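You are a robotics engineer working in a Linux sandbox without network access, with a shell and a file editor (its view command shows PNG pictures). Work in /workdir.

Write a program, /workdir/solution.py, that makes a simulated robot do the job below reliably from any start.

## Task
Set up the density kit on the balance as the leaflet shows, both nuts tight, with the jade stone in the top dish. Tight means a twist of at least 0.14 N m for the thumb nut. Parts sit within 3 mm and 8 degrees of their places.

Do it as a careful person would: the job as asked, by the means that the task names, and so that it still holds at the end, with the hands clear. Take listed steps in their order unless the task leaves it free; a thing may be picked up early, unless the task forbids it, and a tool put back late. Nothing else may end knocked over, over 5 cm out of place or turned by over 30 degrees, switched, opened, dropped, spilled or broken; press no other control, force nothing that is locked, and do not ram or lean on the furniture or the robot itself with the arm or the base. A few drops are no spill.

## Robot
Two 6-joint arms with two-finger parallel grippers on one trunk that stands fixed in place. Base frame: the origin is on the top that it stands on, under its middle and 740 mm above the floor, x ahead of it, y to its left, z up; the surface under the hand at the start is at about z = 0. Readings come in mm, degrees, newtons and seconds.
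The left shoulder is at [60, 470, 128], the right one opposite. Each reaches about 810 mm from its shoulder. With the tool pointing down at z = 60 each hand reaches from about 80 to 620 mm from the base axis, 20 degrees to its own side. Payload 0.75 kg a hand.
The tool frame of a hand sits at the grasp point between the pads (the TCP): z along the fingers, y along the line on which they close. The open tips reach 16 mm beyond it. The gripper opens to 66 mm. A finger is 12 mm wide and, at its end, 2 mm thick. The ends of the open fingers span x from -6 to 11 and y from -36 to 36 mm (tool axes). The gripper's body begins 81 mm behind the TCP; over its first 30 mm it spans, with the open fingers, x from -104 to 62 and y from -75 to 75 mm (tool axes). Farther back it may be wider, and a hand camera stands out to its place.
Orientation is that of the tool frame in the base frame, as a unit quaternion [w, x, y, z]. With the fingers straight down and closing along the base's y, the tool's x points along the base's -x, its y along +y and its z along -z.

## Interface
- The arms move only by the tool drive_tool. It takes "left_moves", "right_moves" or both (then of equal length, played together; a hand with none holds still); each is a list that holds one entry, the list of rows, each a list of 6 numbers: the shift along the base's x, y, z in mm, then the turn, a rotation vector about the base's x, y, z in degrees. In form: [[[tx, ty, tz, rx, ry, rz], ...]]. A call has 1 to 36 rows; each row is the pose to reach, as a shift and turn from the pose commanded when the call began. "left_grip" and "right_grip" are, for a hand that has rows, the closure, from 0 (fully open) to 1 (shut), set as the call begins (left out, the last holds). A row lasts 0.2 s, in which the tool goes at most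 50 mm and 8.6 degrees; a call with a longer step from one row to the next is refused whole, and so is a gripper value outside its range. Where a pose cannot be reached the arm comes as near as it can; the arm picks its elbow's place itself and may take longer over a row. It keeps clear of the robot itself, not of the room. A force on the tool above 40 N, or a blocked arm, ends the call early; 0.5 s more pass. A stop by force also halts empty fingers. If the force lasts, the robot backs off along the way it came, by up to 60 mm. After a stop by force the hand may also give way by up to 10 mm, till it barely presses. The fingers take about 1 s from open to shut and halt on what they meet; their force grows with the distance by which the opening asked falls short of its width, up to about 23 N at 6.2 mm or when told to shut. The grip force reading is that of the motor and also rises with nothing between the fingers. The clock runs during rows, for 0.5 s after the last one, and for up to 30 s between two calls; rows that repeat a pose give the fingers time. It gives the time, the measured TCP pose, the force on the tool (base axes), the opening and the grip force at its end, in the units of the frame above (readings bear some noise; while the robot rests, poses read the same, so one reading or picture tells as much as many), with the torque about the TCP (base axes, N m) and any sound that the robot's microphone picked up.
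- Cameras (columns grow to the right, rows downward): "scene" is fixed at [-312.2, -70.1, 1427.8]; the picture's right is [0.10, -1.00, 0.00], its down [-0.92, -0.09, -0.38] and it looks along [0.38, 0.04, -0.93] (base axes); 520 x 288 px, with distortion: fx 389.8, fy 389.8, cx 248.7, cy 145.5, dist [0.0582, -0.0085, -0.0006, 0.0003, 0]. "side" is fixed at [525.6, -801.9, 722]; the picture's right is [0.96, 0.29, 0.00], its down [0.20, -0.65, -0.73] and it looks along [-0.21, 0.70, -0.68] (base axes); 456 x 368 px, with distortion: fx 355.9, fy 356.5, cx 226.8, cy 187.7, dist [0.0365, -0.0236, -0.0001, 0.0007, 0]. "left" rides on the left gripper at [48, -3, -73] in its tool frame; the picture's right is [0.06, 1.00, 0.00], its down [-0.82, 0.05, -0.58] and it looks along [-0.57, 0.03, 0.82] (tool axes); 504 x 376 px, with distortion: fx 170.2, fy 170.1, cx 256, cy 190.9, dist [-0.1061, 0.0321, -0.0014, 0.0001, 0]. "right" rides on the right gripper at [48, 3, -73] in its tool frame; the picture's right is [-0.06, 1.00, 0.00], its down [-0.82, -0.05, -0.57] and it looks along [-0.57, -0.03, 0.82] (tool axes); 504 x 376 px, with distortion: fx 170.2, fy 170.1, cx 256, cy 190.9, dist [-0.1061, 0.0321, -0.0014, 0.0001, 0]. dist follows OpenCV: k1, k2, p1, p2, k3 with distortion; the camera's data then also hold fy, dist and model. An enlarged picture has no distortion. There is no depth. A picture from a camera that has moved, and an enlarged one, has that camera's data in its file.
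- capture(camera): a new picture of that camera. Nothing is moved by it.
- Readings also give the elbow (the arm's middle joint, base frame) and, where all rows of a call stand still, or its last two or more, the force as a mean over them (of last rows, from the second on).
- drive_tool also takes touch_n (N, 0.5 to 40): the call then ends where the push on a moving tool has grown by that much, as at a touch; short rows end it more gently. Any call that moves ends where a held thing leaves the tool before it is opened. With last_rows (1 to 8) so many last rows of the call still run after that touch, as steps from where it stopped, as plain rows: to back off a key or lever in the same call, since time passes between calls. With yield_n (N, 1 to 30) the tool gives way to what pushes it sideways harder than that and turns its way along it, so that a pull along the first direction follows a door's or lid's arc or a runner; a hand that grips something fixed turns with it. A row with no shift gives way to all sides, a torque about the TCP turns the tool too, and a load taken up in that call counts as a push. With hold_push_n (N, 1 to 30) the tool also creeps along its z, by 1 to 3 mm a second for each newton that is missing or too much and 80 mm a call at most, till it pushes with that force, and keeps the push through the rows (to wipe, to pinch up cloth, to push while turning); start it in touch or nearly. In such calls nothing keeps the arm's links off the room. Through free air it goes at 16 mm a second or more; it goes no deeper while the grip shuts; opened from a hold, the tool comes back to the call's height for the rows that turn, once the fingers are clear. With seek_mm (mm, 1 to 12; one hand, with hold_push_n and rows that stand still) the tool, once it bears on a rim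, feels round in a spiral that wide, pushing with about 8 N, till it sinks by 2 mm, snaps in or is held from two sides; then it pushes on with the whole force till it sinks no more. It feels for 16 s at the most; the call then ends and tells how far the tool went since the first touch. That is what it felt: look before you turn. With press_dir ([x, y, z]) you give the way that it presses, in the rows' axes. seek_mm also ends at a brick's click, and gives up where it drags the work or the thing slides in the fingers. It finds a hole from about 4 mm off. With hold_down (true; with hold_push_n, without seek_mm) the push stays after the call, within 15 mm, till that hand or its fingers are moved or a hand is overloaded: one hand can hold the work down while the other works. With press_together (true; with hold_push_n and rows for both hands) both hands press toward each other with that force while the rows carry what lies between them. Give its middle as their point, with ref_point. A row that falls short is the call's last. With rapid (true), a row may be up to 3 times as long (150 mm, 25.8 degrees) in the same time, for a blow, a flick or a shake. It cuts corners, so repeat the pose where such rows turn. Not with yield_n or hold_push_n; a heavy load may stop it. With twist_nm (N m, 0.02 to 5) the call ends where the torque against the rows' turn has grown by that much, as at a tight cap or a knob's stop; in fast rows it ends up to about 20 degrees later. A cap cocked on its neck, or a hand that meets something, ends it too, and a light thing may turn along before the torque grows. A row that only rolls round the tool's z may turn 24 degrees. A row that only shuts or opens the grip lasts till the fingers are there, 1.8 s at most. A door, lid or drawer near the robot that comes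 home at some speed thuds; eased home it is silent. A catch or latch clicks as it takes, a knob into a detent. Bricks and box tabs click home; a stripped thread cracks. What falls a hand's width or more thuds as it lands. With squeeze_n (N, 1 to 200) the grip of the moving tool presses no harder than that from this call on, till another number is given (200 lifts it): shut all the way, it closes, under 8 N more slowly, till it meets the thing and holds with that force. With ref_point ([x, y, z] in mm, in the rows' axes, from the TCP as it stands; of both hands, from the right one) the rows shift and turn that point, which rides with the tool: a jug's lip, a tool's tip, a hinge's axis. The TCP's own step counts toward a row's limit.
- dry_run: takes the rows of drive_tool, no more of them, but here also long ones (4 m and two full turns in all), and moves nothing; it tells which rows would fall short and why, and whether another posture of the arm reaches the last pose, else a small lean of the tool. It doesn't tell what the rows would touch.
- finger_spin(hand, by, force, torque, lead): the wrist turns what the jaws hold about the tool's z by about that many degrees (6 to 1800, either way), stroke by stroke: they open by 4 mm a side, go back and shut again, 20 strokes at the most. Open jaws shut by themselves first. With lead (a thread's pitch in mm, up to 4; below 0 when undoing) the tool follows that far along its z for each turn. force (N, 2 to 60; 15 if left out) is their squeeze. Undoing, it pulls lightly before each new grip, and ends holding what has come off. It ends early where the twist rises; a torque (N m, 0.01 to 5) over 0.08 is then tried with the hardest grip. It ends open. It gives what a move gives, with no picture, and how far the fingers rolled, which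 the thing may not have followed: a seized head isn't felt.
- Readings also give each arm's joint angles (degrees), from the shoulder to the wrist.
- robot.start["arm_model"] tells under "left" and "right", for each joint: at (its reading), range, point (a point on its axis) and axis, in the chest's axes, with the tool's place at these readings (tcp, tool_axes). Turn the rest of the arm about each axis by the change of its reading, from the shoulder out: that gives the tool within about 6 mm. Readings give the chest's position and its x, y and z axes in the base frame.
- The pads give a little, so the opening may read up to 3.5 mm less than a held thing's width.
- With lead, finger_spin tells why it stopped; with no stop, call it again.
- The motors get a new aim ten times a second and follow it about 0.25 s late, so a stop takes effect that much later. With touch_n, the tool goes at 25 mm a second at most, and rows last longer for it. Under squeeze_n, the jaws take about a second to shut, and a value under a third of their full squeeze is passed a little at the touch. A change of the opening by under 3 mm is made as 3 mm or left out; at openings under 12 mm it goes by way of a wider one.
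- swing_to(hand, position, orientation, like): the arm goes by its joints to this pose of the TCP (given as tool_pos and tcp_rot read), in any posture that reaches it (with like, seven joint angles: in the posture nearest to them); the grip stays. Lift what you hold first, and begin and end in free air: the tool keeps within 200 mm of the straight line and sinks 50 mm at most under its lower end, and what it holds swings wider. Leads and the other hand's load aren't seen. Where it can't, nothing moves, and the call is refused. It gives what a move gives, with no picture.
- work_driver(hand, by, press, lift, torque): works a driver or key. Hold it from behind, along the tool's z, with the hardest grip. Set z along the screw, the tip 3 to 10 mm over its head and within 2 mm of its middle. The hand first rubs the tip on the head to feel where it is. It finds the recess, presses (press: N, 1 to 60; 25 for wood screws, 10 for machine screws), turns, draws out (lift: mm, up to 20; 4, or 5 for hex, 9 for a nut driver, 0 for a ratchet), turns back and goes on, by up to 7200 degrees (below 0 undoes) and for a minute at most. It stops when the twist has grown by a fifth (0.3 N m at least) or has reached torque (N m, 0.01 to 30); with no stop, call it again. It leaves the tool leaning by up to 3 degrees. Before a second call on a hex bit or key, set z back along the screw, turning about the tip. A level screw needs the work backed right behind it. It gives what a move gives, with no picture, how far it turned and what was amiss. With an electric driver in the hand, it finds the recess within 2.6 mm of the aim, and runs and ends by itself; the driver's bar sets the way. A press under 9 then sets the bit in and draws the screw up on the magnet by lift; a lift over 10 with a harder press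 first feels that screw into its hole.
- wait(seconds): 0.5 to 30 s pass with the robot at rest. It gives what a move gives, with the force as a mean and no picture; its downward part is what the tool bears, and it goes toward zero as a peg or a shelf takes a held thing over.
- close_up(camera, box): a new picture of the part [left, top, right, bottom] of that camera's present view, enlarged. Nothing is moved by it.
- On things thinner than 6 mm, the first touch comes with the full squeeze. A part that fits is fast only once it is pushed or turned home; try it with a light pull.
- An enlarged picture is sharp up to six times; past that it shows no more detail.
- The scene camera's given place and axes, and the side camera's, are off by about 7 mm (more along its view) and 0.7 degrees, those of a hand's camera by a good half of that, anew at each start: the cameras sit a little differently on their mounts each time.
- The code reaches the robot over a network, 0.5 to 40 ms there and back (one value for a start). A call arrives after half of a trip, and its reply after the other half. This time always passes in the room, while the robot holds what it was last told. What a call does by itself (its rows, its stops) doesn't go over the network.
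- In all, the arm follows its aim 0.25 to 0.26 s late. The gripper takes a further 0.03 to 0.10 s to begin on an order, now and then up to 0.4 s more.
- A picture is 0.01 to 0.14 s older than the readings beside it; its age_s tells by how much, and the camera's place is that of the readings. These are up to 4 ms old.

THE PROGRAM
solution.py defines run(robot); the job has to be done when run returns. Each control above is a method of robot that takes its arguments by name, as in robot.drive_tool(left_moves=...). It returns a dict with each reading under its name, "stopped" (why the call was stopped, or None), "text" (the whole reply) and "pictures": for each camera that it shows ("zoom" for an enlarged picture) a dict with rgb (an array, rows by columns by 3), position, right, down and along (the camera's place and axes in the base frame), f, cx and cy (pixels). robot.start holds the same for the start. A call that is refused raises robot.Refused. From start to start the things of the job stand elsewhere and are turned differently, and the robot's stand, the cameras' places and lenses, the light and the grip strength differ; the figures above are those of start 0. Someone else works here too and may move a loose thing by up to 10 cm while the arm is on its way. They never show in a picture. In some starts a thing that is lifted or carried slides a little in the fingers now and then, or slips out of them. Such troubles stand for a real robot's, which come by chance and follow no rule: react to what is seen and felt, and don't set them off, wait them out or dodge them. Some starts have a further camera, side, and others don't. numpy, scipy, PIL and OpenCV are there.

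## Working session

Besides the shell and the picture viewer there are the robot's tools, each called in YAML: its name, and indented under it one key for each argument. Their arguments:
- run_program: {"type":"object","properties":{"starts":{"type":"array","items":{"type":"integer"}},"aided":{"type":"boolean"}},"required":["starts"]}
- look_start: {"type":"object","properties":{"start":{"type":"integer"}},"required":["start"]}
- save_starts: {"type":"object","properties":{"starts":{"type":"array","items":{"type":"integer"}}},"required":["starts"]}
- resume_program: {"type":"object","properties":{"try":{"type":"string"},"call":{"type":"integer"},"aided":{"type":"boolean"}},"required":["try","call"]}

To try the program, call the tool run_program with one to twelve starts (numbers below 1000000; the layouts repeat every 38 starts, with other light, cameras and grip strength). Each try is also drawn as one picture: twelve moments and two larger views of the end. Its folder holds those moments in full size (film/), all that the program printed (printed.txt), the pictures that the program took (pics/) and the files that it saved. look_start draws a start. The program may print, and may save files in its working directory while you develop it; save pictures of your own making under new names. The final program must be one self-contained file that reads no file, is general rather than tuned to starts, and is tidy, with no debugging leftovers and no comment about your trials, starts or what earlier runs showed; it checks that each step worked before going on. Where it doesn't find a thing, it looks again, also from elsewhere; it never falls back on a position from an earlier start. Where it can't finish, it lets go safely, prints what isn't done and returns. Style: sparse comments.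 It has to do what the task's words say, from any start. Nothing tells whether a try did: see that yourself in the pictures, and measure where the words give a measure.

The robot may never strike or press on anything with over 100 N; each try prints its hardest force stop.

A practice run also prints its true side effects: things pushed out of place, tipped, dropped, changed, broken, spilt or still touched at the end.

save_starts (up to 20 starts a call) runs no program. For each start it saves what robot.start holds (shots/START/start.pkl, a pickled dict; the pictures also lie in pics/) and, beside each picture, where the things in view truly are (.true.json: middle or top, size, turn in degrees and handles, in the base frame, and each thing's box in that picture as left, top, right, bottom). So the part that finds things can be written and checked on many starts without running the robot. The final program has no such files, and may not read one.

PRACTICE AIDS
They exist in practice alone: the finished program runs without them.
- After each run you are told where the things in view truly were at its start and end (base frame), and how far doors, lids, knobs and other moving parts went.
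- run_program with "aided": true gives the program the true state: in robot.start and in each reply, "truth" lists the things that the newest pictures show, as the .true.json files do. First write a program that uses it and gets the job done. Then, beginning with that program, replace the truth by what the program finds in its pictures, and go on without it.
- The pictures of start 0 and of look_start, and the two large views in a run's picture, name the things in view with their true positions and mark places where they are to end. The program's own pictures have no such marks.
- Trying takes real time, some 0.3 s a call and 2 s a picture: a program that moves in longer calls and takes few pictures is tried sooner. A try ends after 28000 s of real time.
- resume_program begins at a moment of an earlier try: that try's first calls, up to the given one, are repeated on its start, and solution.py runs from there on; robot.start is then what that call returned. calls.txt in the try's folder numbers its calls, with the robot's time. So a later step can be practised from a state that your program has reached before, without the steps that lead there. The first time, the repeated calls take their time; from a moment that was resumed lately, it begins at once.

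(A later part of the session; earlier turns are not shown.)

run_program:
  starts: [0,1,2,3,4,5,6,8,10,13,16,18]

```text
start 0: the program ran to its end; ended at 733 s after 378 calls; force stops 0; side effects: sg post is still touched; picture: runs/014_start0/film.png
truly, at the start (base frame, mm): density balance middle [303.0, -76.0, 32.0], turned -91.0 degrees; dust collar middle [458.0, -443.0, 5.0], turned -161.0 degrees; weighing frame middle [388.0, 173.0, 76.0], turned -85.0 degrees; counterweight middle [460.0, 54.0, 6.0], turned 24.0 degrees; counterweight middle [240.0, -228.0, 6.0], turned 78.0 degrees; beaker bridge middle [202.0, 98.0, 28.0], turned -74.0 degrees; small beaker middle [141.0, -131.0, 35.0], turned 71.0 degrees; thermometer post middle [325.0, -274.0, 5.0], turned 103.0 degrees; thermometer middle [435.0, -305.0, 102.0], turned -90.0 degrees; cross bar middle [378.0, 348.0, 5.0], turned -73.0 degrees; basket hanger middle [435.0, -362.0, 86.0], turned -90.0 degrees; weighing dish middle [133.0, -240.0, 9.0], turned -168.0 degrees; jade stone middle [487.0, 8.0, 7.0], turned -113.0 degrees; thumb nut middle [282.0, -344.0, 7.0], turned -141.0 degrees; thumb nut middle [472.0, -141.0, 7.0], turned -135.0 degrees; parts holder middle [441.0, -310.0, 64.0], turned -90.0 degrees
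truly, at the end (base frame, mm): density balance middle [303.0, -76.0, 32.0], turned -91.0 degrees; dust collar middle [324.0, -76.0, 47.0], turned -116.0 degrees; weighing frame middle [323.0, -76.0, 129.0], turned -91.0 degrees; counterweight middle [322.0, -155.0, 71.0], turned 11.0 degrees; counterweight middle [324.0, 3.0, 71.0], turned -46.0 degrees; beaker bridge middle [324.0, -77.0, 64.0], turned -91.0 degrees; small beaker middle [324.0, -78.0, 110.0], turned 115.0 degrees; thermometer post middle [211.0, 69.0, 244.0], turned -26.0 degrees; thermometer middle [435.0, -305.0, 102.0], turned -90.0 degrees; cross bar middle [378.0, 348.0, 5.0], turned -73.0 degrees; basket hanger middle [435.0, -362.0, 86.0], turned -90.0 degrees; weighing dish middle [133.0, -240.0, 9.0], turned -168.0 degrees; jade stone middle [487.0, 8.0, 7.0], turned -113.0 degrees; thumb nut middle [282.0, -344.0, 7.0], turned -141.0 degrees; thumb nut middle [472.0, -141.0, 7.0], turned -135.0 degrees; parts holder middle [441.0, -310.0, 64.0], turned -90.0 degrees
Trouble: the left arm was stopped: stopped in row 7 (left hand): the held thing left the tool; the commanded pose is now the measured one
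Trouble: the post does not go in
Trouble: the post is not where it was
Trouble: the right hand does not see the post
Trouble: there is no place to put the post down
Trouble: there is no place to put the post down
Trouble: there is no place to put the post down
Trouble: there is no place to put the post down
Trouble: there is no place to put the post down
left [6, 7, 8, 9, 10, 11, 12, 13] clock 733.1

start 1: the program did not end by itself; ended at 4 s after 14 calls; force stops 0; side effects: none; picture: runs/014_start1/film.png
truly, at the start (base frame, mm): density balance middle [237.0, -29.0, 32.0], turned 89.0 degrees; dust collar middle [394.0, -88.0, 5.0], turned 26.0 degrees; weighing frame middle [439.0, 178.0, 76.0], turned -98.0 degrees; counterweight middle [133.0, -179.0, 6.0], turned 95.0 degrees; counterweight middle [206.0, -345.0, 6.0], turned -108.0 degrees; beaker bridge middle [324.0, 266.0, 28.0], turned 19.0 degrees; small beaker middle [125.0, 241.0, 35.0], turned 116.0 degrees; thermometer post middle [298.0, -256.0, 5.0], turned 5.0 degrees; thermometer middle [425.0, -240.0, 102.0], turned -93.0 degrees; cross bar middle [248.0, 425.0, 5.0], turned -178.0 degrees; basket hanger middle [422.0, -296.0, 86.0], turned -93.0 degrees; weighing dish middle [444.0, -377.0, 9.0], turned 98.0 degrees; jade stone middle [175.0, 158.0, 7.0], turned 119.0 degrees; thumb nut middle [199.0, -479.0, 7.0], turned -54.0 degrees; thumb nut middle [264.0, -330.0, 7.0], turned -43.0 degrees; parts holder middle [431.0, -245.0, 64.0], turned -93.0 degrees
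truly, at the end (base frame, mm): density balance middle [237.0, -29.0, 32.0], turned 89.0 degrees; dust collar middle [394.0, -88.0, 5.0], turned 26.0 degrees; weighing frame middle [439.0, 178.0, 76.0], turned -98.0 degrees; counterweight middle [133.0, -179.0, 6.0], turned 95.0 degrees; counterweight middle [206.0, -345.0, 6.0], turned -108.0 degrees; beaker bridge middle [324.0, 266.0, 28.0], turned 19.0 degrees; small beaker middle [125.0, 241.0, 35.0], turned 116.0 degrees; thermometer post middle [298.0, -256.0, 5.0], turned 5.0 degrees; cross bar middle [248.0, 425.0, 5.0], turned -178.0 degrees; basket hanger middle [422.0, -296.0, 86.0], turned -93.0 degrees; weighing dish middle [444.0, -377.0, 9.0], turned 98.0 degrees; jade stone middle [175.0, 158.0, 7.0], turned 119.0 degrees; thumb nut middle [199.0, -479.0, 7.0], turned -54.0 degrees; thumb nut middle [264.0, -330.0, 7.0], turned -43.0 degrees; parts holder middle [431.0, -245.0, 64.0], turned -93.0 degrees

start 2: the program did not end by itself; ended at 15 s after 22 calls; force stops 0; side effects: none; picture: runs/014_start2/film.png
truly, at the start (base frame, mm): density balance middle [301.0, -59.0, 32.0], turned -84.0 degrees; dust collar middle [142.0, -6.0, 5.0], turned -33.0 degrees; weighing frame middle [376.0, 155.0, 76.0], turned -65.0 degrees; counterweight middle [143.0, -325.0, 6.0], turned 123.0 degrees; counterweight middle [225.0, -359.0, 6.0], turned -179.0 degrees; beaker bridge middle [165.0, 333.0, 28.0], turned 163.0 degrees; small beaker middle [117.0, 92.0, 35.0], turned -175.0 degrees; thermometer post middle [466.0, -65.0, 5.0], turned 94.0 degrees; thermometer middle [357.0, -316.0, 102.0], turned -100.0 degrees; cross bar middle [239.0, 183.0, 5.0], turned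 98.0 degrees; basket hanger middle [347.0, -372.0, 86.0], turned -100.0 degrees; weighing dish middle [188.0, -438.0, 9.0], turned 176.0 degrees; jade stone middle [254.0, 409.0, 7.0], turned -93.0 degrees; thumb nut middle [521.0, -351.0, 7.0], turned 59.0 degrees; thumb nut middle [433.0, -189.0, 7.0], turned -75.0 degrees; leaflet middle [625.0, -22.0, 133.0], turned -91.0 degrees
truly, at the end (base frame, mm): density balance middle [301.0, -59.0, 32.0], turned -84.0 degrees; dust collar middle [142.0, -6.0, 5.0], turned -33.0 degrees; weighing frame middle [376.0, 155.0, 76.0], turned -65.0 degrees; counterweight middle [143.0, -325.0, 6.0], turned 123.0 degrees; counterweight middle [225.0, -359.0, 6.0], turned -179.0 degrees; beaker bridge middle [165.0, 333.0, 28.0], turned 163.0 degrees; small beaker middle [117.0, 92.0, 35.0], turned -175.0 degrees; thermometer post middle [466.0, -65.0, 5.0], turned 94.0 degrees; thermometer middle [357.0, -316.0, 102.0], turned -100.0 degrees; cross bar middle [239.0, 183.0, 5.0], turned 98.0 degrees; basket hanger middle [347.0, -372.0, 86.0], turned -100.0 degrees; weighing dish middle [188.0, -438.0, 9.0], turned 176.0 degrees; jade stone middle [254.0, 409.0, 7.0], turned -93.0 degrees; thumb nut middle [521.0, -351.0, 7.0], turned 59.0 degrees; thumb nut middle [433.0, -189.0, 7.0], turned -75.0 degrees; parts holder middle [362.0, -322.0, 64.0], turned -100.0 degrees

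start 3: the program ran to its end; ended at 1620 s after 750 calls; force stops 0; side effects: none; picture: runs/014_start3/film.png
truly, at the start (base frame, mm): density balance middle [344.0, -85.0, 32.0], turned -2.0 degrees; dust collar middle [236.0, -316.0, 5.0], turned 26.0 degrees; weighing frame middle [334.0, 157.0, 76.0], turned -88.0 degrees; counterweight middle [229.0, 70.0, 6.0], turned 33.0 degrees; counterweight middle [504.0, -313.0, 6.0], turned 107.0 degrees; beaker bridge middle [180.0, 247.0, 28.0], turned 87.0 degrees; small beaker middle [403.0, 188.0, 35.0], turned -163.0 degrees; thermometer post middle [138.0, 30.0, 5.0], turned 35.0 degrees; thermometer middle [406.0, -309.0, 102.0], turned -86.0 degrees; cross bar middle [261.0, 396.0, 5.0], turned -171.0 degrees; basket hanger middle [410.0, -366.0, 86.0], turned -86.0 degrees; weighing dish middle [336.0, -424.0, 9.0], turned -60.0 degrees; jade stone middle [249.0, 120.0, 7.0], turned 162.0 degrees; thumb nut middle [212.0, -187.0, 7.0], turned -179.0 degrees; thumb nut middle [111.0, -194.0, 7.0], turned -126.0 degrees; leaflet middle [619.0, -50.0, 133.0], turned -90.0 degrees
truly, at the end (base frame, mm): density balance middle [344.0, -85.0, 32.0], turned -2.0 degrees; dust collar middle [345.0, -65.0, 47.0], turned 54.0 degrees; weighing frame middle [345.0, -65.0, 129.0], turned 176.0 degrees; counterweight middle [423.0, -71.0, 71.0], turned 164.0 degrees; counterweight middle [266.0, -59.0, 71.0], turned -30.0 degrees; beaker bridge middle [345.0, -64.0, 64.0], turned 178.0 degrees; small beaker middle [346.0, -64.0, 110.0], turned 135.0 degrees; thermometer post middle [344.0, -94.0, 114.0], turned -2.0 degrees; thermometer middle [345.0, -82.0, 127.0], turned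 -47.0 degrees; cross bar middle [345.0, -64.0, 187.0], turned -4.0 degrees; basket hanger middle [345.0, -64.0, 149.0], turned -34.0 degrees; weighing dish middle [345.0, -64.0, 210.0], turned -91.0 degrees; jade stone middle [345.0, -65.0, 220.0], turned 140.0 degrees; thumb nut middle [395.0, -68.0, 198.0], turned -165.0 degrees; thumb nut middle [295.0, -62.0, 198.0], turned -31.0 degrees; parts holder middle [412.0, -313.0, 64.0], turned -86.0 degrees
left [] clock 1619.9

start 4: the program ran to its end; ended at 1788 s after 824 calls; force stops 0; side effects: none; picture: runs/014_start4/film.png
truly, at the start (base frame, mm): density balance middle [349.0, -59.0, 32.0], turned 6.0 degrees; dust collar middle [206.0, -449.0, 5.0], turned 169.0 degrees; weighing frame middle [411.0, 228.0, 76.0], turned -85.0 degrees; counterweight middle [56.0, -66.0, 6.0], turned 150.0 degrees; counterweight middle [112.0, -226.0, 6.0], turned 69.0 degrees; beaker bridge middle [161.0, 89.0, 28.0], turned 15.0 degrees; small beaker middle [150.0, 278.0, 35.0], turned -79.0 degrees; thermometer post middle [258.0, -315.0, 5.0], turned -150.0 degrees; thermometer middle [414.0, -290.0, 102.0], turned -90.0 degrees; cross bar middle [313.0, 212.0, 5.0], turned 123.0 degrees; basket hanger middle [414.0, -347.0, 86.0], turned -90.0 degrees; weighing dish middle [543.0, -359.0, 9.0], turned 66.0 degrees; jade stone middle [525.0, 237.0, 7.0], turned 132.0 degrees; thumb nut middle [359.0, -289.0, 7.0], turned -26.0 degrees; thumb nut middle [185.0, -354.0, 7.0], turned 57.0 degrees; leaflet middle [600.0, -86.0, 133.0], turned -91.0 degrees
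truly, at the end (base frame, mm): density balance middle [349.0, -59.0, 32.0], turned 6.0 degrees; dust collar middle [347.0, -40.0, 47.0], turned 145.0 degrees; weighing frame middle [347.0, -39.0, 129.0], turned -176.0 degrees; counterweight middle [426.0, -34.0, 71.0], turned 81.0 degrees; counterweight middle [269.0, -46.0, 71.0], turned 165.0 degrees; beaker bridge middle [348.0, -40.0, 64.0], turned 6.0 degrees; small beaker middle [347.0, -40.0, 110.0], turned -104.0 degrees; thermometer post middle [351.0, -69.0, 114.0], turned 6.0 degrees; thermometer middle [349.0, -57.0, 127.0], turned -55.0 degrees; cross bar middle [347.0, -39.0, 187.0], turned 4.0 degrees; basket hanger middle [347.0, -38.0, 149.0], turned -24.0 degrees; weighing dish middle [347.0, -38.0, 210.0], turned -5.0 degrees; jade stone middle [346.0, -38.0, 220.0], turned 81.0 degrees; thumb nut middle [397.0, -36.0, 198.0], turned 59.0 degrees; thumb nut middle [297.0, -43.0, 198.0], turned -179.0 degrees; parts holder middle [420.0, -295.0, 64.0], turned -90.0 degrees
Trouble: the thermometer has been moved
left [] clock 1788.2

start 5: the program did not end by itself; ended at 5 s after 14 calls; force stops 0; side effects: none; picture: runs/014_start5/film.png
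truly, at the start (base frame, mm): density balance middle [284.0, -59.0, 32.0], turned 17.0 degrees; dust collar middle [119.0, -329.0, 5.0], turned 25.0 degrees; weighing frame middle [474.0, 112.0, 76.0], turned -102.0 degrees; counterweight middle [455.0, -81.0, 6.0], turned -131.0 degrees; counterweight middle [328.0, -487.0, 6.0], turned -120.0 degrees; beaker bridge middle [292.0, 124.0, 28.0], turned -104.0 degrees; small beaker middle [196.0, 252.0, 35.0], turned -156.0 degrees; thermometer post middle [485.0, -380.0, 5.0], turned 91.0 degrees; thermometer middle [382.0, -281.0, 102.0], turned -82.0 degrees; cross bar middle [368.0, 373.0, 5.0], turned -126.0 degrees; basket hanger middle [391.0, -338.0, 86.0], turned -82.0 degrees; weighing dish middle [311.0, -266.0, 9.0], turned 92.0 degrees; jade stone middle [160.0, 96.0, 7.0], turned -47.0 degrees; thumb nut middle [117.0, -215.0, 7.0], turned 172.0 degrees; thumb nut middle [210.0, -289.0, 7.0], turned 49.0 degrees; parts holder middle [389.0, -285.0, 64.0], turned -82.0 degrees
truly, at the end (base frame, mm): density balance middle [284.0, -59.0, 32.0], turned 17.0 degrees; dust collar middle [119.0, -329.0, 5.0], turned 25.0 degrees; weighing frame middle [474.0, 112.0, 76.0], turned -102.0 degrees; counterweight middle [455.0, -81.0, 6.0], turned -131.0 degrees; counterweight middle [328.0, -487.0, 6.0], turned -120.0 degrees; beaker bridge middle [292.0, 124.0, 28.0], turned -104.0 degrees; small beaker middle [196.0, 252.0, 35.0], turned -156.0 degrees; thermometer post middle [485.0, -380.0, 5.0], turned 91.0 degrees; thermometer middle [382.0, -281.0, 102.0], turned -82.0 degrees; cross bar middle [368.0, 373.0, 5.0], turned -126.0 degrees; basket hanger middle [391.0, -338.0, 86.0], turned -82.0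 degrees; weighing dish middle [311.0, -266.0, 9.0], turned 92.0 degrees; jade stone middle [160.0, 96.0, 7.0], turned -47.0 degrees; thumb nut middle [117.0, -215.0, 7.0], turned 172.0 degrees; thumb nut middle [210.0, -289.0, 7.0], turned 49.0 degrees; parts holder middle [389.0, -285.0, 64.0], turned -82.0 degrees

start 6: the program did not end by itself; ended at 7 s after 14 calls; force stops 0; side effects: none; picture: runs/014_start6/film.png
truly, at the start (base frame, mm): density balance middle [315.0, -7.0, 32.0], turned 98.0 degrees; dust collar middle [324.0, -217.0, 5.0], turned 148.0 degrees; weighing frame middle [410.0, 245.0, 76.0], turned -90.0 degrees; counterweight middle [334.0, -422.0, 6.0], turned 168.0 degrees; counterweight middle [76.0, -170.0, 6.0], turned 159.0 degrees; beaker bridge middle [339.0, 207.0, 28.0], turned -179.0 degrees; small beaker middle [231.0, 198.0, 35.0], turned -30.0 degrees; thermometer post middle [351.0, -312.0, 5.0], turned 26.0 degrees; thermometer middle [417.0, -238.0, 102.0], turned -88.0 degrees; cross bar middle [128.0, 225.0, 5.0], turned -111.0 degrees; basket hanger middle [419.0, -295.0, 86.0], turned -88.0 degrees; weighing dish middle [208.0, -196.0, 9.0], turned -13.0 degrees; jade stone middle [272.0, 304.0, 7.0], turned 15.0 degrees; thumb nut middle [528.0, -218.0, 7.0], turned -1.0 degrees; thumb nut middle [172.0, -368.0, 7.0], turned 12.0 degrees; parts holder middle [423.0, -243.0, 64.0], turned -88.0 degrees
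truly, at the end (base frame, mm): density balance middle [315.0, -7.0, 32.0], turned 98.0 degrees; dust collar middle [324.0, -217.0, 5.0], turned 148.0 degrees; weighing frame middle [410.0, 245.0, 76.0], turned -90.0 degrees; counterweight middle [334.0, -422.0, 6.0], turned 168.0 degrees; counterweight middle [76.0, -170.0, 6.0], turned 159.0 degrees; beaker bridge middle [339.0, 207.0, 28.0], turned -179.0 degrees; small beaker middle [231.0, 198.0, 35.0], turned -30.0 degrees; thermometer post middle [351.0, -312.0, 5.0], turned 26.0 degrees; thermometer middle [417.0, -238.0, 102.0], turned -88.0 degrees; cross bar middle [128.0, 225.0, 5.0], turned -111.0 degrees; basket hanger middle [419.0, -295.0, 86.0], turned -88.0 degrees; weighing dish middle [208.0, -196.0, 9.0], turned -13.0 degrees; jade stone middle [272.0, 304.0, 7.0], turned 15.0 degrees; thumb nut middle [528.0, -218.0, 7.0], turned -1.0 degrees; thumb nut middle [172.0, -368.0, 7.0], turned 12.0 degrees; parts holder middle [423.0, -243.0, 64.0], turned -88.0 degrees

start 8: the program ran to its end; ended at 1841 s after 940 calls; force stops 0; side effects: none; picture: runs/014_start8/film.png
truly, at the start (base frame, mm): density balance middle [372.0, -85.0, 32.0], turned -170.0 degrees; dust collar middle [567.0, -354.0, 5.0], turned 168.0 degrees; weighing frame middle [373.0, 149.0, 76.0], turned -108.0 degrees; counterweight middle [276.0, -306.0, 6.0], turned 34.0 degrees; counterweight middle [196.0, -112.0, 6.0], turned 115.0 degrees; beaker bridge middle [131.0, 65.0, 28.0], turned -83.0 degrees; small beaker middle [268.0, 255.0, 35.0], turned 170.0 degrees; thermometer post middle [184.0, -368.0, 5.0], turned -165.0 degrees; thermometer middle [391.0, -326.0, 102.0],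 turned -90.0 degrees; cross bar middle [182.0, 336.0, 5.0], turned 107.0 degrees; basket hanger middle [391.0, -383.0, 86.0], turned -90.0 degrees; weighing dish middle [324.0, -397.0, 9.0], turned -171.0 degrees; jade stone middle [479.0, 84.0, 7.0], turned -41.0 degrees; thumb nut middle [181.0, -28.0, 7.0], turned -112.0 degrees; thumb nut middle [467.0, -446.0, 7.0], turned 117.0 degrees; leaflet middle [617.0, -65.0, 133.0], turned -89.0 degrees
truly, at the end (base frame, mm): density balance middle [372.0, -85.0, 32.0], turned -170.0 degrees; dust collar middle [375.0, -105.0, 47.0], turned -151.0 degrees; weighing frame middle [376.0, -105.0, 129.0], turned -172.0 degrees; counterweight middle [297.0, -116.0, 71.0], turned 106.0 degrees; counterweight middle [454.0, -94.0, 71.0], turned -116.0 degrees; beaker bridge middle [376.0, -105.0, 64.0], turned 10.0 degrees; small beaker middle [375.0, -104.0, 110.0], turned 1.0 degrees; thermometer post middle [371.0, -75.0, 114.0], turned -169.0 degrees; thermometer middle [374.0, -87.0, 127.0], turned -49.0 degrees; cross bar middle [375.0, -105.0, 187.0], turned 8.0 degrees; basket hanger middle [375.0, -104.0, 149.0], turned -82.0 degrees; weighing dish middle [375.0, -104.0, 210.0], turned 168.0 degrees; jade stone middle [377.0, -107.0, 220.0], turned -30.0 degrees; thumb nut middle [425.0, -98.0, 198.0], turned -111.0 degrees; thumb nut middle [326.0, -112.0, 198.0], turned 1.0 degrees; parts holder middle [398.0, -331.0, 64.0], turned -90.0 degrees
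Trouble: the nut is not seen on its stud
Trouble: the nut is not seen on its stud
left [] clock 1841.4

start 10: the program did not end by itself; ended at 7 s after 18 calls; force stops 0; side effects: none; picture: runs/014_start10/film.png
truly, at the start (base frame, mm): density balance middle [181.0, -73.0, 32.0], turned 176.0 degrees; dust collar middle [53.0, 103.0, 5.0], turned 149.0 degrees; weighing frame middle [332.0, 231.0, 76.0], turned -90.0 degrees; counterweight middle [268.0, -271.0, 6.0], turned 67.0 degrees; counterweight middle [414.0, -135.0, 6.0], turned -46.0 degrees; beaker bridge middle [215.0, 149.0, 28.0], turned -84.0 degrees; small beaker middle [447.0, 302.0, 35.0], turned 151.0 degrees; thermometer post middle [369.0, -343.0, 5.0], turned 59.0 degrees; thermometer middle [337.0, -193.0, 102.0], turned -88.0 degrees; cross bar middle [237.0, 299.0, 5.0], turned -84.0 degrees; basket hanger middle [339.0, -250.0, 86.0], turned -88.0 degrees; weighing dish middle [152.0, -293.0, 9.0], turned -155.0 degrees; jade stone middle [102.0, 212.0, 7.0], turned 29.0 degrees; thumb nut middle [387.0, 34.0, 7.0], turned -22.0 degrees; thumb nut middle [94.0, -319.0, 7.0], turned 92.0 degrees; parts holder middle [343.0, -198.0, 64.0], turned -88.0 degrees
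truly, at the end (base frame, mm): density balance middle [181.0, -73.0, 32.0], turned 176.0 degrees; dust collar middle [53.0, 103.0, 5.0], turned 149.0 degrees; weighing frame middle [332.0, 231.0, 76.0], turned -90.0 degrees; counterweight middle [268.0, -271.0, 6.0], turned 67.0 degrees; counterweight middle [414.0, -135.0, 6.0], turned -46.0 degrees; beaker bridge middle [215.0, 149.0, 28.0], turned -84.0 degrees; small beaker middle [447.0, 302.0, 35.0], turned 151.0 degrees; thermometer post middle [369.0, -343.0, 5.0], turned 59.0 degrees; thermometer middle [337.0, -193.0, 102.0], turned -88.0 degrees; cross bar middle [237.0, 299.0, 5.0], turned -84.0 degrees; basket hanger middle [339.0, -250.0, 86.0], turned -88.0 degrees; weighing dish middle [152.0, -293.0, 9.0], turned -155.0 degrees; jade stone middle [102.0, 212.0, 7.0], turned 29.0 degrees; thumb nut middle [387.0, 34.0, 7.0], turned -22.0 degrees; thumb nut middle [94.0, -319.0, 7.0], turned 92.0 degrees; parts holder middle [343.0, -198.0, 64.0], turned -88.0 degrees

start 13: the program ran to its end; ended at 2101 s after 1356 calls; force stops 0; side effects: none; picture: runs/014_start13/film.png
truly, at the start (base frame, mm): density balance middle [332.0, -58.0, 32.0], turned -93.0 degrees; dust collar middle [150.0, 0.0, 5.0], turned -67.0 degrees; weighing frame middle [394.0, 245.0, 76.0], turned -97.0 degrees; counterweight middle [124.0, -334.0, 6.0], turned -121.0 degrees; counterweight middle [502.0, -383.0, 6.0], turned -140.0 degrees; beaker bridge middle [142.0, -111.0, 28.0], turned -19.0 degrees; small beaker middle [48.0, 209.0, 35.0], turned 26.0 degrees; thermometer post middle [218.0, -276.0, 5.0], turned -177.0 degrees; thermometer middle [372.0, -348.0, 102.0], turned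 -85.0 degrees; cross bar middle [296.0, 206.0, 5.0], turned 100.0 degrees; basket hanger middle [377.0, -405.0, 86.0], turned -85.0 degrees; weighing dish middle [306.0, -206.0, 9.0], turned 143.0 degrees; jade stone middle [116.0, 209.0, 7.0], turned 136.0 degrees; thumb nut middle [204.0, -432.0, 7.0], turned 46.0 degrees; thumb nut middle [370.0, -214.0, 7.0], turned 109.0 degrees; leaflet middle [577.0, 18.0, 133.0], turned -100.0 degrees
truly, at the end (base frame, mm): density balance middle [332.0, -58.0, 32.0], turned -93.0 degrees; dust collar middle [352.0, -59.0, 47.0], turned -146.0 degrees; weighing frame middle [352.0, -59.0, 129.0], turned -95.0 degrees; counterweight middle [359.0, 19.0, 71.0], turned -51.0 degrees; counterweight middle [344.0, -138.0, 71.0], turned -142.0 degrees; beaker bridge middle [352.0, -59.0, 64.0], turned -93.0 degrees; small beaker middle [352.0, -58.0, 110.0], turned 137.0 degrees; thermometer post middle [322.0, -57.0, 114.0], turned -93.0 degrees; thermometer middle [335.0, -57.0, 127.0], turned -77.0 degrees; cross bar middle [352.0, -60.0, 187.0], turned 85.0 degrees; basket hanger middle [377.0, -404.0, 86.0], turned -85.0 degrees; weighing dish middle [303.0, -211.0, 9.0], turned 149.0 degrees; jade stone middle [116.0, 209.0, 7.0], turned 136.0 degrees; thumb nut middle [357.0, -9.0, 198.0], turned 7.0 degrees; thumb nut middle [310.0, -184.0, 7.0], turned 117.0 degrees; parts holder middle [379.0, -352.0, 64.0], turned -85.0 degrees
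Trouble: the weight is not where it was
Trouble: the right arm was stopped: stopped in row 7 (right hand): the held thing left the tool; the commanded pose is now the measured one
Trouble: the nut is not to be found
Trouble: the nut is not to be found
Trouble: the nut is not to be found
Trouble: the nut is not to be found
Trouble: the nut is not to be found
Trouble: the nut is not to be found
left [10, 11, 12, 13] clock 2100.7

start 16: the program did not end by itself; ended at 7 s after 14 calls; force stops 0; side effects: none; picture: runs/014_start16/film.png
truly, at the start (base frame, mm): density balance middle [186.0, -160.0, 32.0], turned 178.0 degrees; dust collar middle [388.0, -96.0, 5.0], turned 133.0 degrees; weighing frame middle [398.0, 98.0, 76.0], turned -84.0 degrees; counterweight middle [12.0, -225.0, 6.0], turned 33.0 degrees; counterweight middle [361.0, -159.0, 6.0], turned -164.0 degrees; beaker bridge middle [169.0, 8.0, 28.0], turned -102.0 degrees; small beaker middle [311.0, 50.0, 35.0], turned -124.0 degrees; thermometer post middle [521.0, -361.0, 17.0], turned 55.0 degrees; thermometer middle [380.0, -312.0, 102.0], turned -84.0 degrees; cross bar middle [182.0, 334.0, 5.0], turned -165.0 degrees; basket hanger middle [386.0, -369.0, 86.0], turned -84.0 degrees; weighing dish middle [346.0, -442.0, 9.0], turned -119.0 degrees; jade stone middle [146.0, 116.0, 7.0], turned -53.0 degrees; thumb nut middle [463.0, -417.0, 7.0], turned -11.0 degrees; thumb nut middle [237.0, -454.0, 7.0], turned 153.0 degrees; parts holder middle [387.0, -316.0, 64.0], turned -84.0 degrees
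truly, at the end (base frame, mm): density balance middle [186.0, -160.0, 32.0], turned 178.0 degrees; dust collar middle [388.0, -96.0, 5.0], turned 133.0 degrees; weighing frame middle [398.0, 98.0, 76.0], turned -84.0 degrees; counterweight middle [12.0, -225.0, 6.0], turned 33.0 degrees; counterweight middle [361.0, -159.0, 6.0], turned -164.0 degrees; beaker bridge middle [169.0, 8.0, 28.0], turned -102.0 degrees; small beaker middle [311.0, 50.0, 35.0], turned -124.0 degrees; thermometer post middle [521.0, -361.0, 17.0], turned 55.0 degrees; thermometer middle [380.0, -312.0, 102.0], turned -84.0 degrees; cross bar middle [182.0, 334.0, 5.0], turned -165.0 degrees; basket hanger middle [386.0, -369.0, 86.0], turned -84.0 degrees; weighing dish middle [346.0, -442.0, 9.0], turned -119.0 degrees; jade stone middle [146.0, 116.0, 7.0], turned -53.0 degrees; thumb nut middle [463.0, -417.0, 7.0], turned -11.0 degrees; thumb nut middle [237.0, -454.0, 7.0], turned 153.0 degrees; parts holder middle [387.0, -316.0, 64.0], turned -84.0 degrees

start 18: the program ran to its end; ended at 698 s after 368 calls; force stops 0; side effects: none; picture: runs/014_start18/film.png
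truly, at the start (base frame, mm): density balance middle [255.0, -100.0, 32.0], turned -90.0 degrees; dust collar middle [405.0, -164.0, 5.0], turned -166.0 degrees; weighing frame middle [360.0, 169.0, 76.0], turned -98.0 degrees; counterweight middle [117.0, -43.0, 6.0], turned -16.0 degrees; counterweight middle [360.0, -414.0, 6.0], turned -88.0 degrees; beaker bridge middle [266.0, 361.0, 28.0], turned -39.0 degrees; small beaker middle [121.0, 183.0, 35.0], turned -137.0 degrees; thermometer post middle [417.0, -37.0, 5.0], turned -1.0 degrees; thermometer middle [395.0, -295.0, 102.0], turned -85.0 degrees; cross bar middle [288.0, 120.0, 5.0], turned -91.0 degrees; basket hanger middle [400.0, -352.0, 86.0], turned -85.0 degrees; weighing dish middle [100.0, -343.0, 9.0], turned -5.0 degrees; jade stone middle [218.0, 182.0, 7.0], turned -129.0 degrees; thumb nut middle [195.0, -409.0, 7.0], turned -140.0 degrees; thumb nut middle [124.0, -289.0, 7.0], turned 119.0 degrees; leaflet middle [560.0, -93.0, 133.0], turned -89.0 degrees
truly, at the end (base frame, mm): density balance middle [255.0, -100.0, 32.0], turned -90.0 degrees; dust collar middle [275.0, -100.0, 47.0], turned -121.0 degrees; weighing frame middle [275.0, -100.0, 129.0], turned -90.0 degrees; counterweight middle [274.0, -179.0, 71.0], turned -165.0 degrees; counterweight middle [275.0, -20.0, 71.0], turned 121.0 degrees; beaker bridge middle [275.0, -100.0, 64.0], turned -90.0 degrees; small beaker middle [276.0, -100.0, 110.0], turned 177.0 degrees; thermometer post middle [272.0, -313.0, 5.0], turned -59.0 degrees; thermometer middle [395.0, -295.0, 102.0], turned -85.0 degrees; cross bar middle [288.0, 120.0, 5.0], turned -91.0 degrees; basket hanger middle [400.0, -352.0, 86.0], turned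 -85.0 degrees; weighing dish middle [100.0, -343.0, 9.0], turned -5.0 degrees; jade stone middle [218.0, 182.0, 7.0], turned -129.0 degrees; thumb nut middle [195.0, -409.0, 7.0], turned -140.0 degrees; thumb nut middle [124.0, -289.0, 7.0], turned 119.0 degrees; parts holder middle [402.0, -300.0, 64.0], turned -85.0 degrees
Trouble: the post does not go in
Trouble: the post is not where it was
Trouble: no grip brings the post to its place
Trouble: no grip brings the post to its place
Trouble: no grip brings the post to its place
Trouble: no grip brings the post to its place
Trouble: no grip brings the post to its place
left [6, 7, 8, 9, 10, 11, 12, 13] clock 697.5
```

```bash
cd /workdir; ls; ls runs | tail -30; wc -l src/*.py
```

```text
an1.py
an4.py
an5.py
an6.py
an_calls.py
an_dry.py
an_id.py
an_lag.py
an_nut.py
build.py
cal_data.py
cal_fit.py
calls.py
dev.py
dev_tail.py
ed.py
exp1.py
exp2.py
exp3.py
exp4.py
exp_common.py
m_bal.py
m_fing.py
m_hang.py
m_leaf.py
m_parts.py
m_th.py
main_a.py
main_id.py
main_x.py
mont.py
off.py
pics
plans.py
recs.py
runs
sheet.py
shots
solution.py
src
start0
svy.py
t_det.py
t_det0.py
t_plan.py
t_show.py
t_why.py
tmp
truth.py
v.py
011_start3
011_start4
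011_start6
011_start7
011_start8
012_start0
012_start1
012_start10
012_start12
012_start14
012_start15
012_start16
012_start17
012_start19
012_start2
012_start5
012_start9
013_start0
014_start0
014_start1
014_start10
014_start13
014_start16
014_start18
014_start2
014_start3
014_start4
014_start5
014_start6
014_start8
   153 src/a_kin.py
   455 src/b_vision.py
   222 src/c_models.py
   144 src/d_belief.py
   214 src/e_arm.py
   282 src/f_plan.py
   177 src/g_eyes.py
   636 src/h_job.py
  2283 total
```

```bash
cd /workdir; for s in 1 2 5 6 10 16; do echo == $s; ls runs/014_start$s | head -20 | tr '\n' ' '; echo; tail -5 runs/014_start$s/printed.txt | cut -c1-200; tail -6 runs/014_start$s/log.txt | cut -c1-200; tail -3 runs/014_start$s/calls.txt | cut -c1-200; done
```

```text
== 1
calls.txt film film.png log.txt m pics printed.txt solution.py start.pkl v 
  14    19   FOUND leaflet scene 0.72 [521. -50.   0.] yaw -90
  14    19   FOUND holder scene 0.70 [ 433. -243.    0.] yaw -93
  14   161   FOUND bar scene 0.81 [242. 421.  -0.] yaw 3
  14   161   FOUND frame scene 0.65 [436. 177.  -0.] yaw 82
  14   161   FOUND bridge scene 0.64 [318. 263.  -0.] yaw 20
  14   161   FOUND beaker scene 0.61 [120. 236.  -0.] yaw 0
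12 4.2 s close_up
13 4.2 s close_up
14 4.2 s close_up
== 2
calls.txt film film.png log.txt m pics printed.txt solution.py start.pkl v 
  22   171   FOUND balance scene 0.73 [323. -52.  -0.] yaw -83
20 14.9 s close_up
21 14.9 s close_up
22 14.9 s close_up
== 5
calls.txt film film.png log.txt m pics printed.txt solution.py start.pkl v 
  14    15   FOUND balance scene 0.76 [278. -41.   0.] yaw 17
  14    21   FOUND holder scene 0.74 [ 389. -288.   -0.] yaw -81
  14    21   FOUND leaflet scene 0.66 [527. -14.  -0.] yaw -91
12 5.2 s close_up
13 5.2 s close_up
14 5.2 s close_up
== 6
calls.txt film film.png log.txt m pics printed.txt solution.py start.pkl v 
  14   153   FOUND balance scene 0.79 [293. -11.   0.] yaw 99
  14   172   FOUND holder scene 0.68 [ 422. -245.   -0.] yaw -88
  14   172   FOUND leaflet scene 0.62 [452.  88.  -0.] yaw -88
12 6.8 s close_up
13 6.8 s close_up
14 6.8 s close_up
== 10
calls.txt film film.png log.txt m pics printed.txt solution.py start.pkl v 
  18    27   FOUND balance scene 0.70 [183. -84.  -0.] yaw 176
  18   163   FOUND holder scene 0.73 [ 347. -193.   -0.] yaw -88
  18   163   FOUND leaflet scene 0.63 [474.  -3.   0.] yaw -90
16 6.8 s close_up
17 6.8 s close_up
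18 6.8 s close_up
== 16
calls.txt film film.png log.txt m pics printed.txt solution.py start.pkl v 
  14   156   FOUND balance scene 0.73 [ 189. -184.   -0.] yaw 178
  14   176   FOUND holder scene 0.73 [ 388. -321.   -0.] yaw -84
  14   176   FOUND leaflet scene 0.64 [451. -63.   0.] yaw -87
12 6.8 s close_up
13 6.9 s close_up
14 6.9 s close_up
```

```bash
cd /workdir; free -m; nproc; cat /sys/fs/cgroup/memory.max /sys/fs/cgroup/memory.peak /sys/fs/cgroup/memory.events 2>/dev/null; dmesg 2>/dev/null | tail -5; cat src/g_eyes.py; cat runs/014_start1/printed.txt
```

```text
               total        used        free      shared  buff/cache   available
Mem:            3984         326        3440          13         450        3657
Swap:              0           0           0
2


# ---------------------------------------------------------------- seeing
GOOD_FIT = 0.4
FLAT = spread(0, 0, 0.3, 0.15, 0.15, 0)
TABLE, FAR_SIDE = ((-20, -540), (620, 540)), ((380, -260), (720, 260))
TIERS = (('balance',), ('leaflet', 'holder'), ('frame', 'bridge', 'bar', 'beaker'),
         ('post', 'collar', 'dish', 'jade', 'weight', 'nut'))


def colour_doubt(name, light, red, blue):
    """How much the colour, given as logarithms against what is round the thing, speaks against its name."""
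    if name in ('bar', 'collar'):
        return 0.25 * (light > -0.2)
    if name in ('jade', 'bridge'):
        return 0.45 * (red > -0.25)
    if name in ('nut', 'post', 'frame'):
        return 0.2 * (max(abs(red), abs(blue)) > 0.22 or light < -0.4)
    if name in ('weight', 'dish'):
        return 0.2 * (red < -0.25 or blue > -0.35 and light < 0.1)
    return 0


def corners(T, xs, ys, zs):
    return apply(T, [(x, y, z) for x in xs for y in ys for z in zs])


def bounds(thing, margin=0.0):
    low, high = thing.shape.skin()[1:]
    return corners(thing.pose, *zip(low - margin, high + margin))


class Eyes:
    def __init__(self, robot, belief, arms, things):
        self.robot, self.belief, self.arms, self.things = robot, belief, arms, things
        self.hands = [arm.hand for arm in arms]
        self.wide = Picture(robot.start['pictures']['scene'])
        self.camera, self.side = Node(belief, None, self.wide.given, spread(7, 7, 14, 0.7, 0.7, 0.7)), 'scene'
        self.duds = []

    def picture(self, owner, points=None):
        """A picture from the camera of an arm or of the scene, enlarged round the points if they are given."""
        wide, box = owner.wide, None
        if points is not None:
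            size = np.array([wide.w, wide.h], float)
            u = np.clip(wide.project(apply(inv(owner.camera.pose), points)), 0, size)
            share = max(((u.max(0) - u.min(0) + 8) / size).max(), 1 / 6)
            corner = np.clip((u.max(0) + u.min(0) - share * size) / 2, 0, (1 - share) * size)
            box = np.r_[corner, corner + share * size].tolist() if share < 0.8 else None
        reply = self.robot.close_up(camera=owner.side, box=box) if box else self.robot.capture(camera=owner.side)
        if owner in self.arms:
            owner.take(reply)
        return Picture(reply['pictures']['zoom' if box else owner.side])

    def mosaic(self, owner, area):
        """Enlarged pictures of an area of the table, joined into one with about a pixel to the millimetre."""
        size = np.array([owner.wide.w, owner.wide.h], float)
        P = apply(inv(owner.camera.pose), corners(np.eye(4), *zip(*area), (0, 60)))
        u = np.clip(owner.wide.project(P), 0.06 * size * (owner in self.arms), size - 0.06 * size * (owner in self.arms))
        tile = size / np.clip(np.linalg.norm(P, axis=1).mean() / owner.wide.f[0], 2, 6)
        low = np.minimum(u.min(0), size - tile)
        high = np.maximum(u.max(0) - tile, low)
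        xs, ys = (np.linspace(a, b, int(np.ceil((b - a) / (0.88 * t))) + 1) for a, b, t in zip(low, high, tile))
        boxes = [np.r_[x, y, (x, y) + tile].tolist() for x in xs for y in ys]
        return Picture(stitch([self.robot.close_up(camera=owner.side, box=box)['pictures']['zoom'] for box in boxes]))

    def screens(self, owner, skip=()):
        """What may stand in the camera's way. A held thing may seem to dip into what it bears on."""
        give = 2.5 * any(t.parent in self.hands for t in skip)
        out = [(t.shape, raised(t.pose, -give)) for t in self.things if t.found and t not in skip]
        for arm in self.arms:
            out += arm.gripper()[arm is owner:]
        return out

    def measure(self, node, group, pic, owner, screens, wider=0):
        cov = 2 * self.belief.doubt(node, owner.camera) + spread(0.3, 0.3, 0.3, 0.2, 0.2, 0.2) + wider
        found = fit([(pic, owner.camera.pose, screens)], group, node.pose, cov)
        if found:
            found.pull = (found.H + np.linalg.inv(cov)) @ untwist(inv(node.pose) @ found.T)
        return found

    def accept(self, node, found, owner):
        """Take in a fit, trusting it no further than the shapes are right."""
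        to_eye = inv(node.pose) @ owner.camera.pose[:, 3]
        model = spread(0.05, 0.05, 0.05, 0.06, 0.06, 0.06)
        model[:3, :3] += 0.003 ** 2 * np.outer(to_eye[:3], to_eye[:3])
        cap = np.linalg.inv(np.eye(6) + found.H @ model)
        self.belief.learn(self.belief.between(node, owner.camera), cap @ found.H, cap @ found.pull)

    def catch_up(self, thing, pic, owner, wider):
        """Follow the thing, with all that rides on it, if it fits clearly better elsewhere within the range wider."""
        members = [thing] + [t for t in self.things if t.found and t.rides_on(thing)]
        group, screens = [(t.shape, t.on(thing)) for t in members], self.screens(owner, members)
        near, far = (self.measure(thing, group, pic, owner, screens, w) for w in (0, wider))
        if far and far.count > 25 and far.score > max(GOOD_FIT, near.score + 0.04 if near and near.odd < 25 else 0):
            thing.loosen(wider)
            far.H = far.H / 2
            far.pull = far.pull / 2
            self.accept(thing, far, owner)

    def match(self, thing, pic, owner, wider=None):
        """Fit the thing in the picture: True, False, or None where too little of it shows."""
        if wider is not None:
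            self.catch_up(thing, pic, owner, wider)
        found = self.measure(thing, [(thing.shape, np.eye(4))], pic, owner, self.screens(owner, [thing]))
        if found is None or found.count < 14:
            return None
        if found.score < GOOD_FIT or found.odd > 25:
            return False
        self.accept(thing, found, owner)
        C = inv(owner.camera.pose)
        still = [(t.shape, C @ t.pose) for t in self.things if t.found and t is not thing and t.parent not in self.hands]
        pic.claim(outline(pic, thing.shape, C @ found.T, still))
        return True

    def calibrate(self, arm):
        """Find the camera's place on the hand from the fingers in its picture."""
        found = self.measure(arm.hand, [(fingertips_shape(arm.width), np.eye(4))], self.picture(arm), arm, [])
        if found and found.score > 0.5:
            self.accept(arm.hand, found, arm)
            return True
        return False

    def search(self, owner, area):
        """Look over an area of the table for all that is not found yet, the large things first."""
        pic, B = self.mosaic(owner, area), inv(owner.camera.pose)
        for tier in TIERS:
            names = [name for name in tier if any(t.name == name and not t.found for t in self.things)]
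            screens = self.screens(owner) + [(ROOM[3], np.eye(4))]
            screens += [(FOREARM, chain(arm.base, arm.q)[2]) for arm in self.arms if arm is not owner]
            filled = pic.cover([(s, B @ T) for s, T in screens])
            free = 1 - cv2.dilate(filled, np.ones((5, 5), np.uint8))
            finds = [f for name in names for f in self.spot(name, pic, owner, area, screens, free)]
            for f in sorted(finds, key=lambda f: -f.worth):
                thing = next((t for t in self.things if t.name == f.name and not t.found), None)
                others = [(t.shape, t.pose) for t in self.things if t.found] + [(s, np.eye(4)) for s in ROOM[2:]]
                if thing and f.worth > 0.47:
                    flat = raised(f.flat, 1)
                    if all(gap(thing.shape, flat, s, T, 1) > -3 and norm((T - flat)[:3, 3]) > 15 for s, T in others):
                        self.adopt(thing, f, owner)

    def spot(self, name, pic, owner, area, screens, free):
        """Fits of one kind of thing standing on the table, each with its worth."""
        K, C = KINDS[name], owner.camera.pose
        doubt = np.sqrt(np.diag(self.belief.doubt(owner.camera)))
        depth, lean = np.clip(2 * doubt[:3].max(), 4, 12), np.clip(doubt[3:].max(), 0.8, 4)
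        area, yaws = (FAR_SIDE, (-120, -60)) if name == 'leaflet' else (area, (0, K.period))
        for rest in K.rests:
            poses, step, turn_step = scan(pic, C, K.shape, rest, yaws, area, free, 5 if K.period else 8)
            cov = spread(step / 2 + 3, step / 2 + 3, depth, lean, lean, turn_step / 1.5 if K.period else 0.01)
            for T in poses:
                f = fit([(pic, C, screens)], [(K.shape, np.eye(4))], T, about(T, pose(T[:3, 3]), cov), 2)
                if f and f.count > 11:
                    upright = f.T @ inv(rest)
                    f.name, f.flat = name, shift(*upright[:2, 3]) @ rz(yaw_of(upright)) @ rest
                    f.worth = self.worth(f, pic, C, free)
                    yield f

    def worth(self, f, pic, C, free):
        """A fit's score, less where it is much hidden, has the wrong colour or has led astray before."""
        shape, T = KINDS[f.name].shape, inv(C) @ f.T
        shown = f.count / max(len(outline(pic, shape, T).w), 1)
        worth = f.score - 0.004 * f.odd - max(0, 0.6 - shown) - 0.1 * (not pic.inside(pic.project(T[:3, 3])))
        worth -= 0.1 * sum(name == f.name and norm(p - f.flat[:3, 3]) < 15 for name, p in self.duds)
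        body, k = pic.cover([(shape, T)]), int(6 * pic.f[0] / norm(T[:3, 3]))
        near, far = (cv2.dilate(body, np.ones((n * k + 1,) * 2, np.uint8)) for n in (2, 4))
        masks = [m * free > 0 for m in (cv2.erode(body, np.ones((3, 3), np.uint8)), far - near)]
        if min(m.sum() for m in masks) < 4:
            return worth - 0.15
        r, g, b = np.subtract(*[np.median(np.log(pic.rgb[m] + 8.0), axis=0) for m in masks])
        return worth - colour_doubt(f.name, (r + g + b) / 3, r - g, b - g)

    def adopt(self, thing, f, owner):
        cov = spread(60, 60, 0, 0, 0, 20 if thing.kind.period else 0.1) + FLAT * (30 if thing.name == 'post' else 1)
        thing.put(None, f.flat, about(f.flat, pose(f.flat[:3, 3]), cov))
        thing.located, f.pull = True, f.H @ untwist(inv(f.flat) @ f.T)
        self.accept(thing, f, owner)
```

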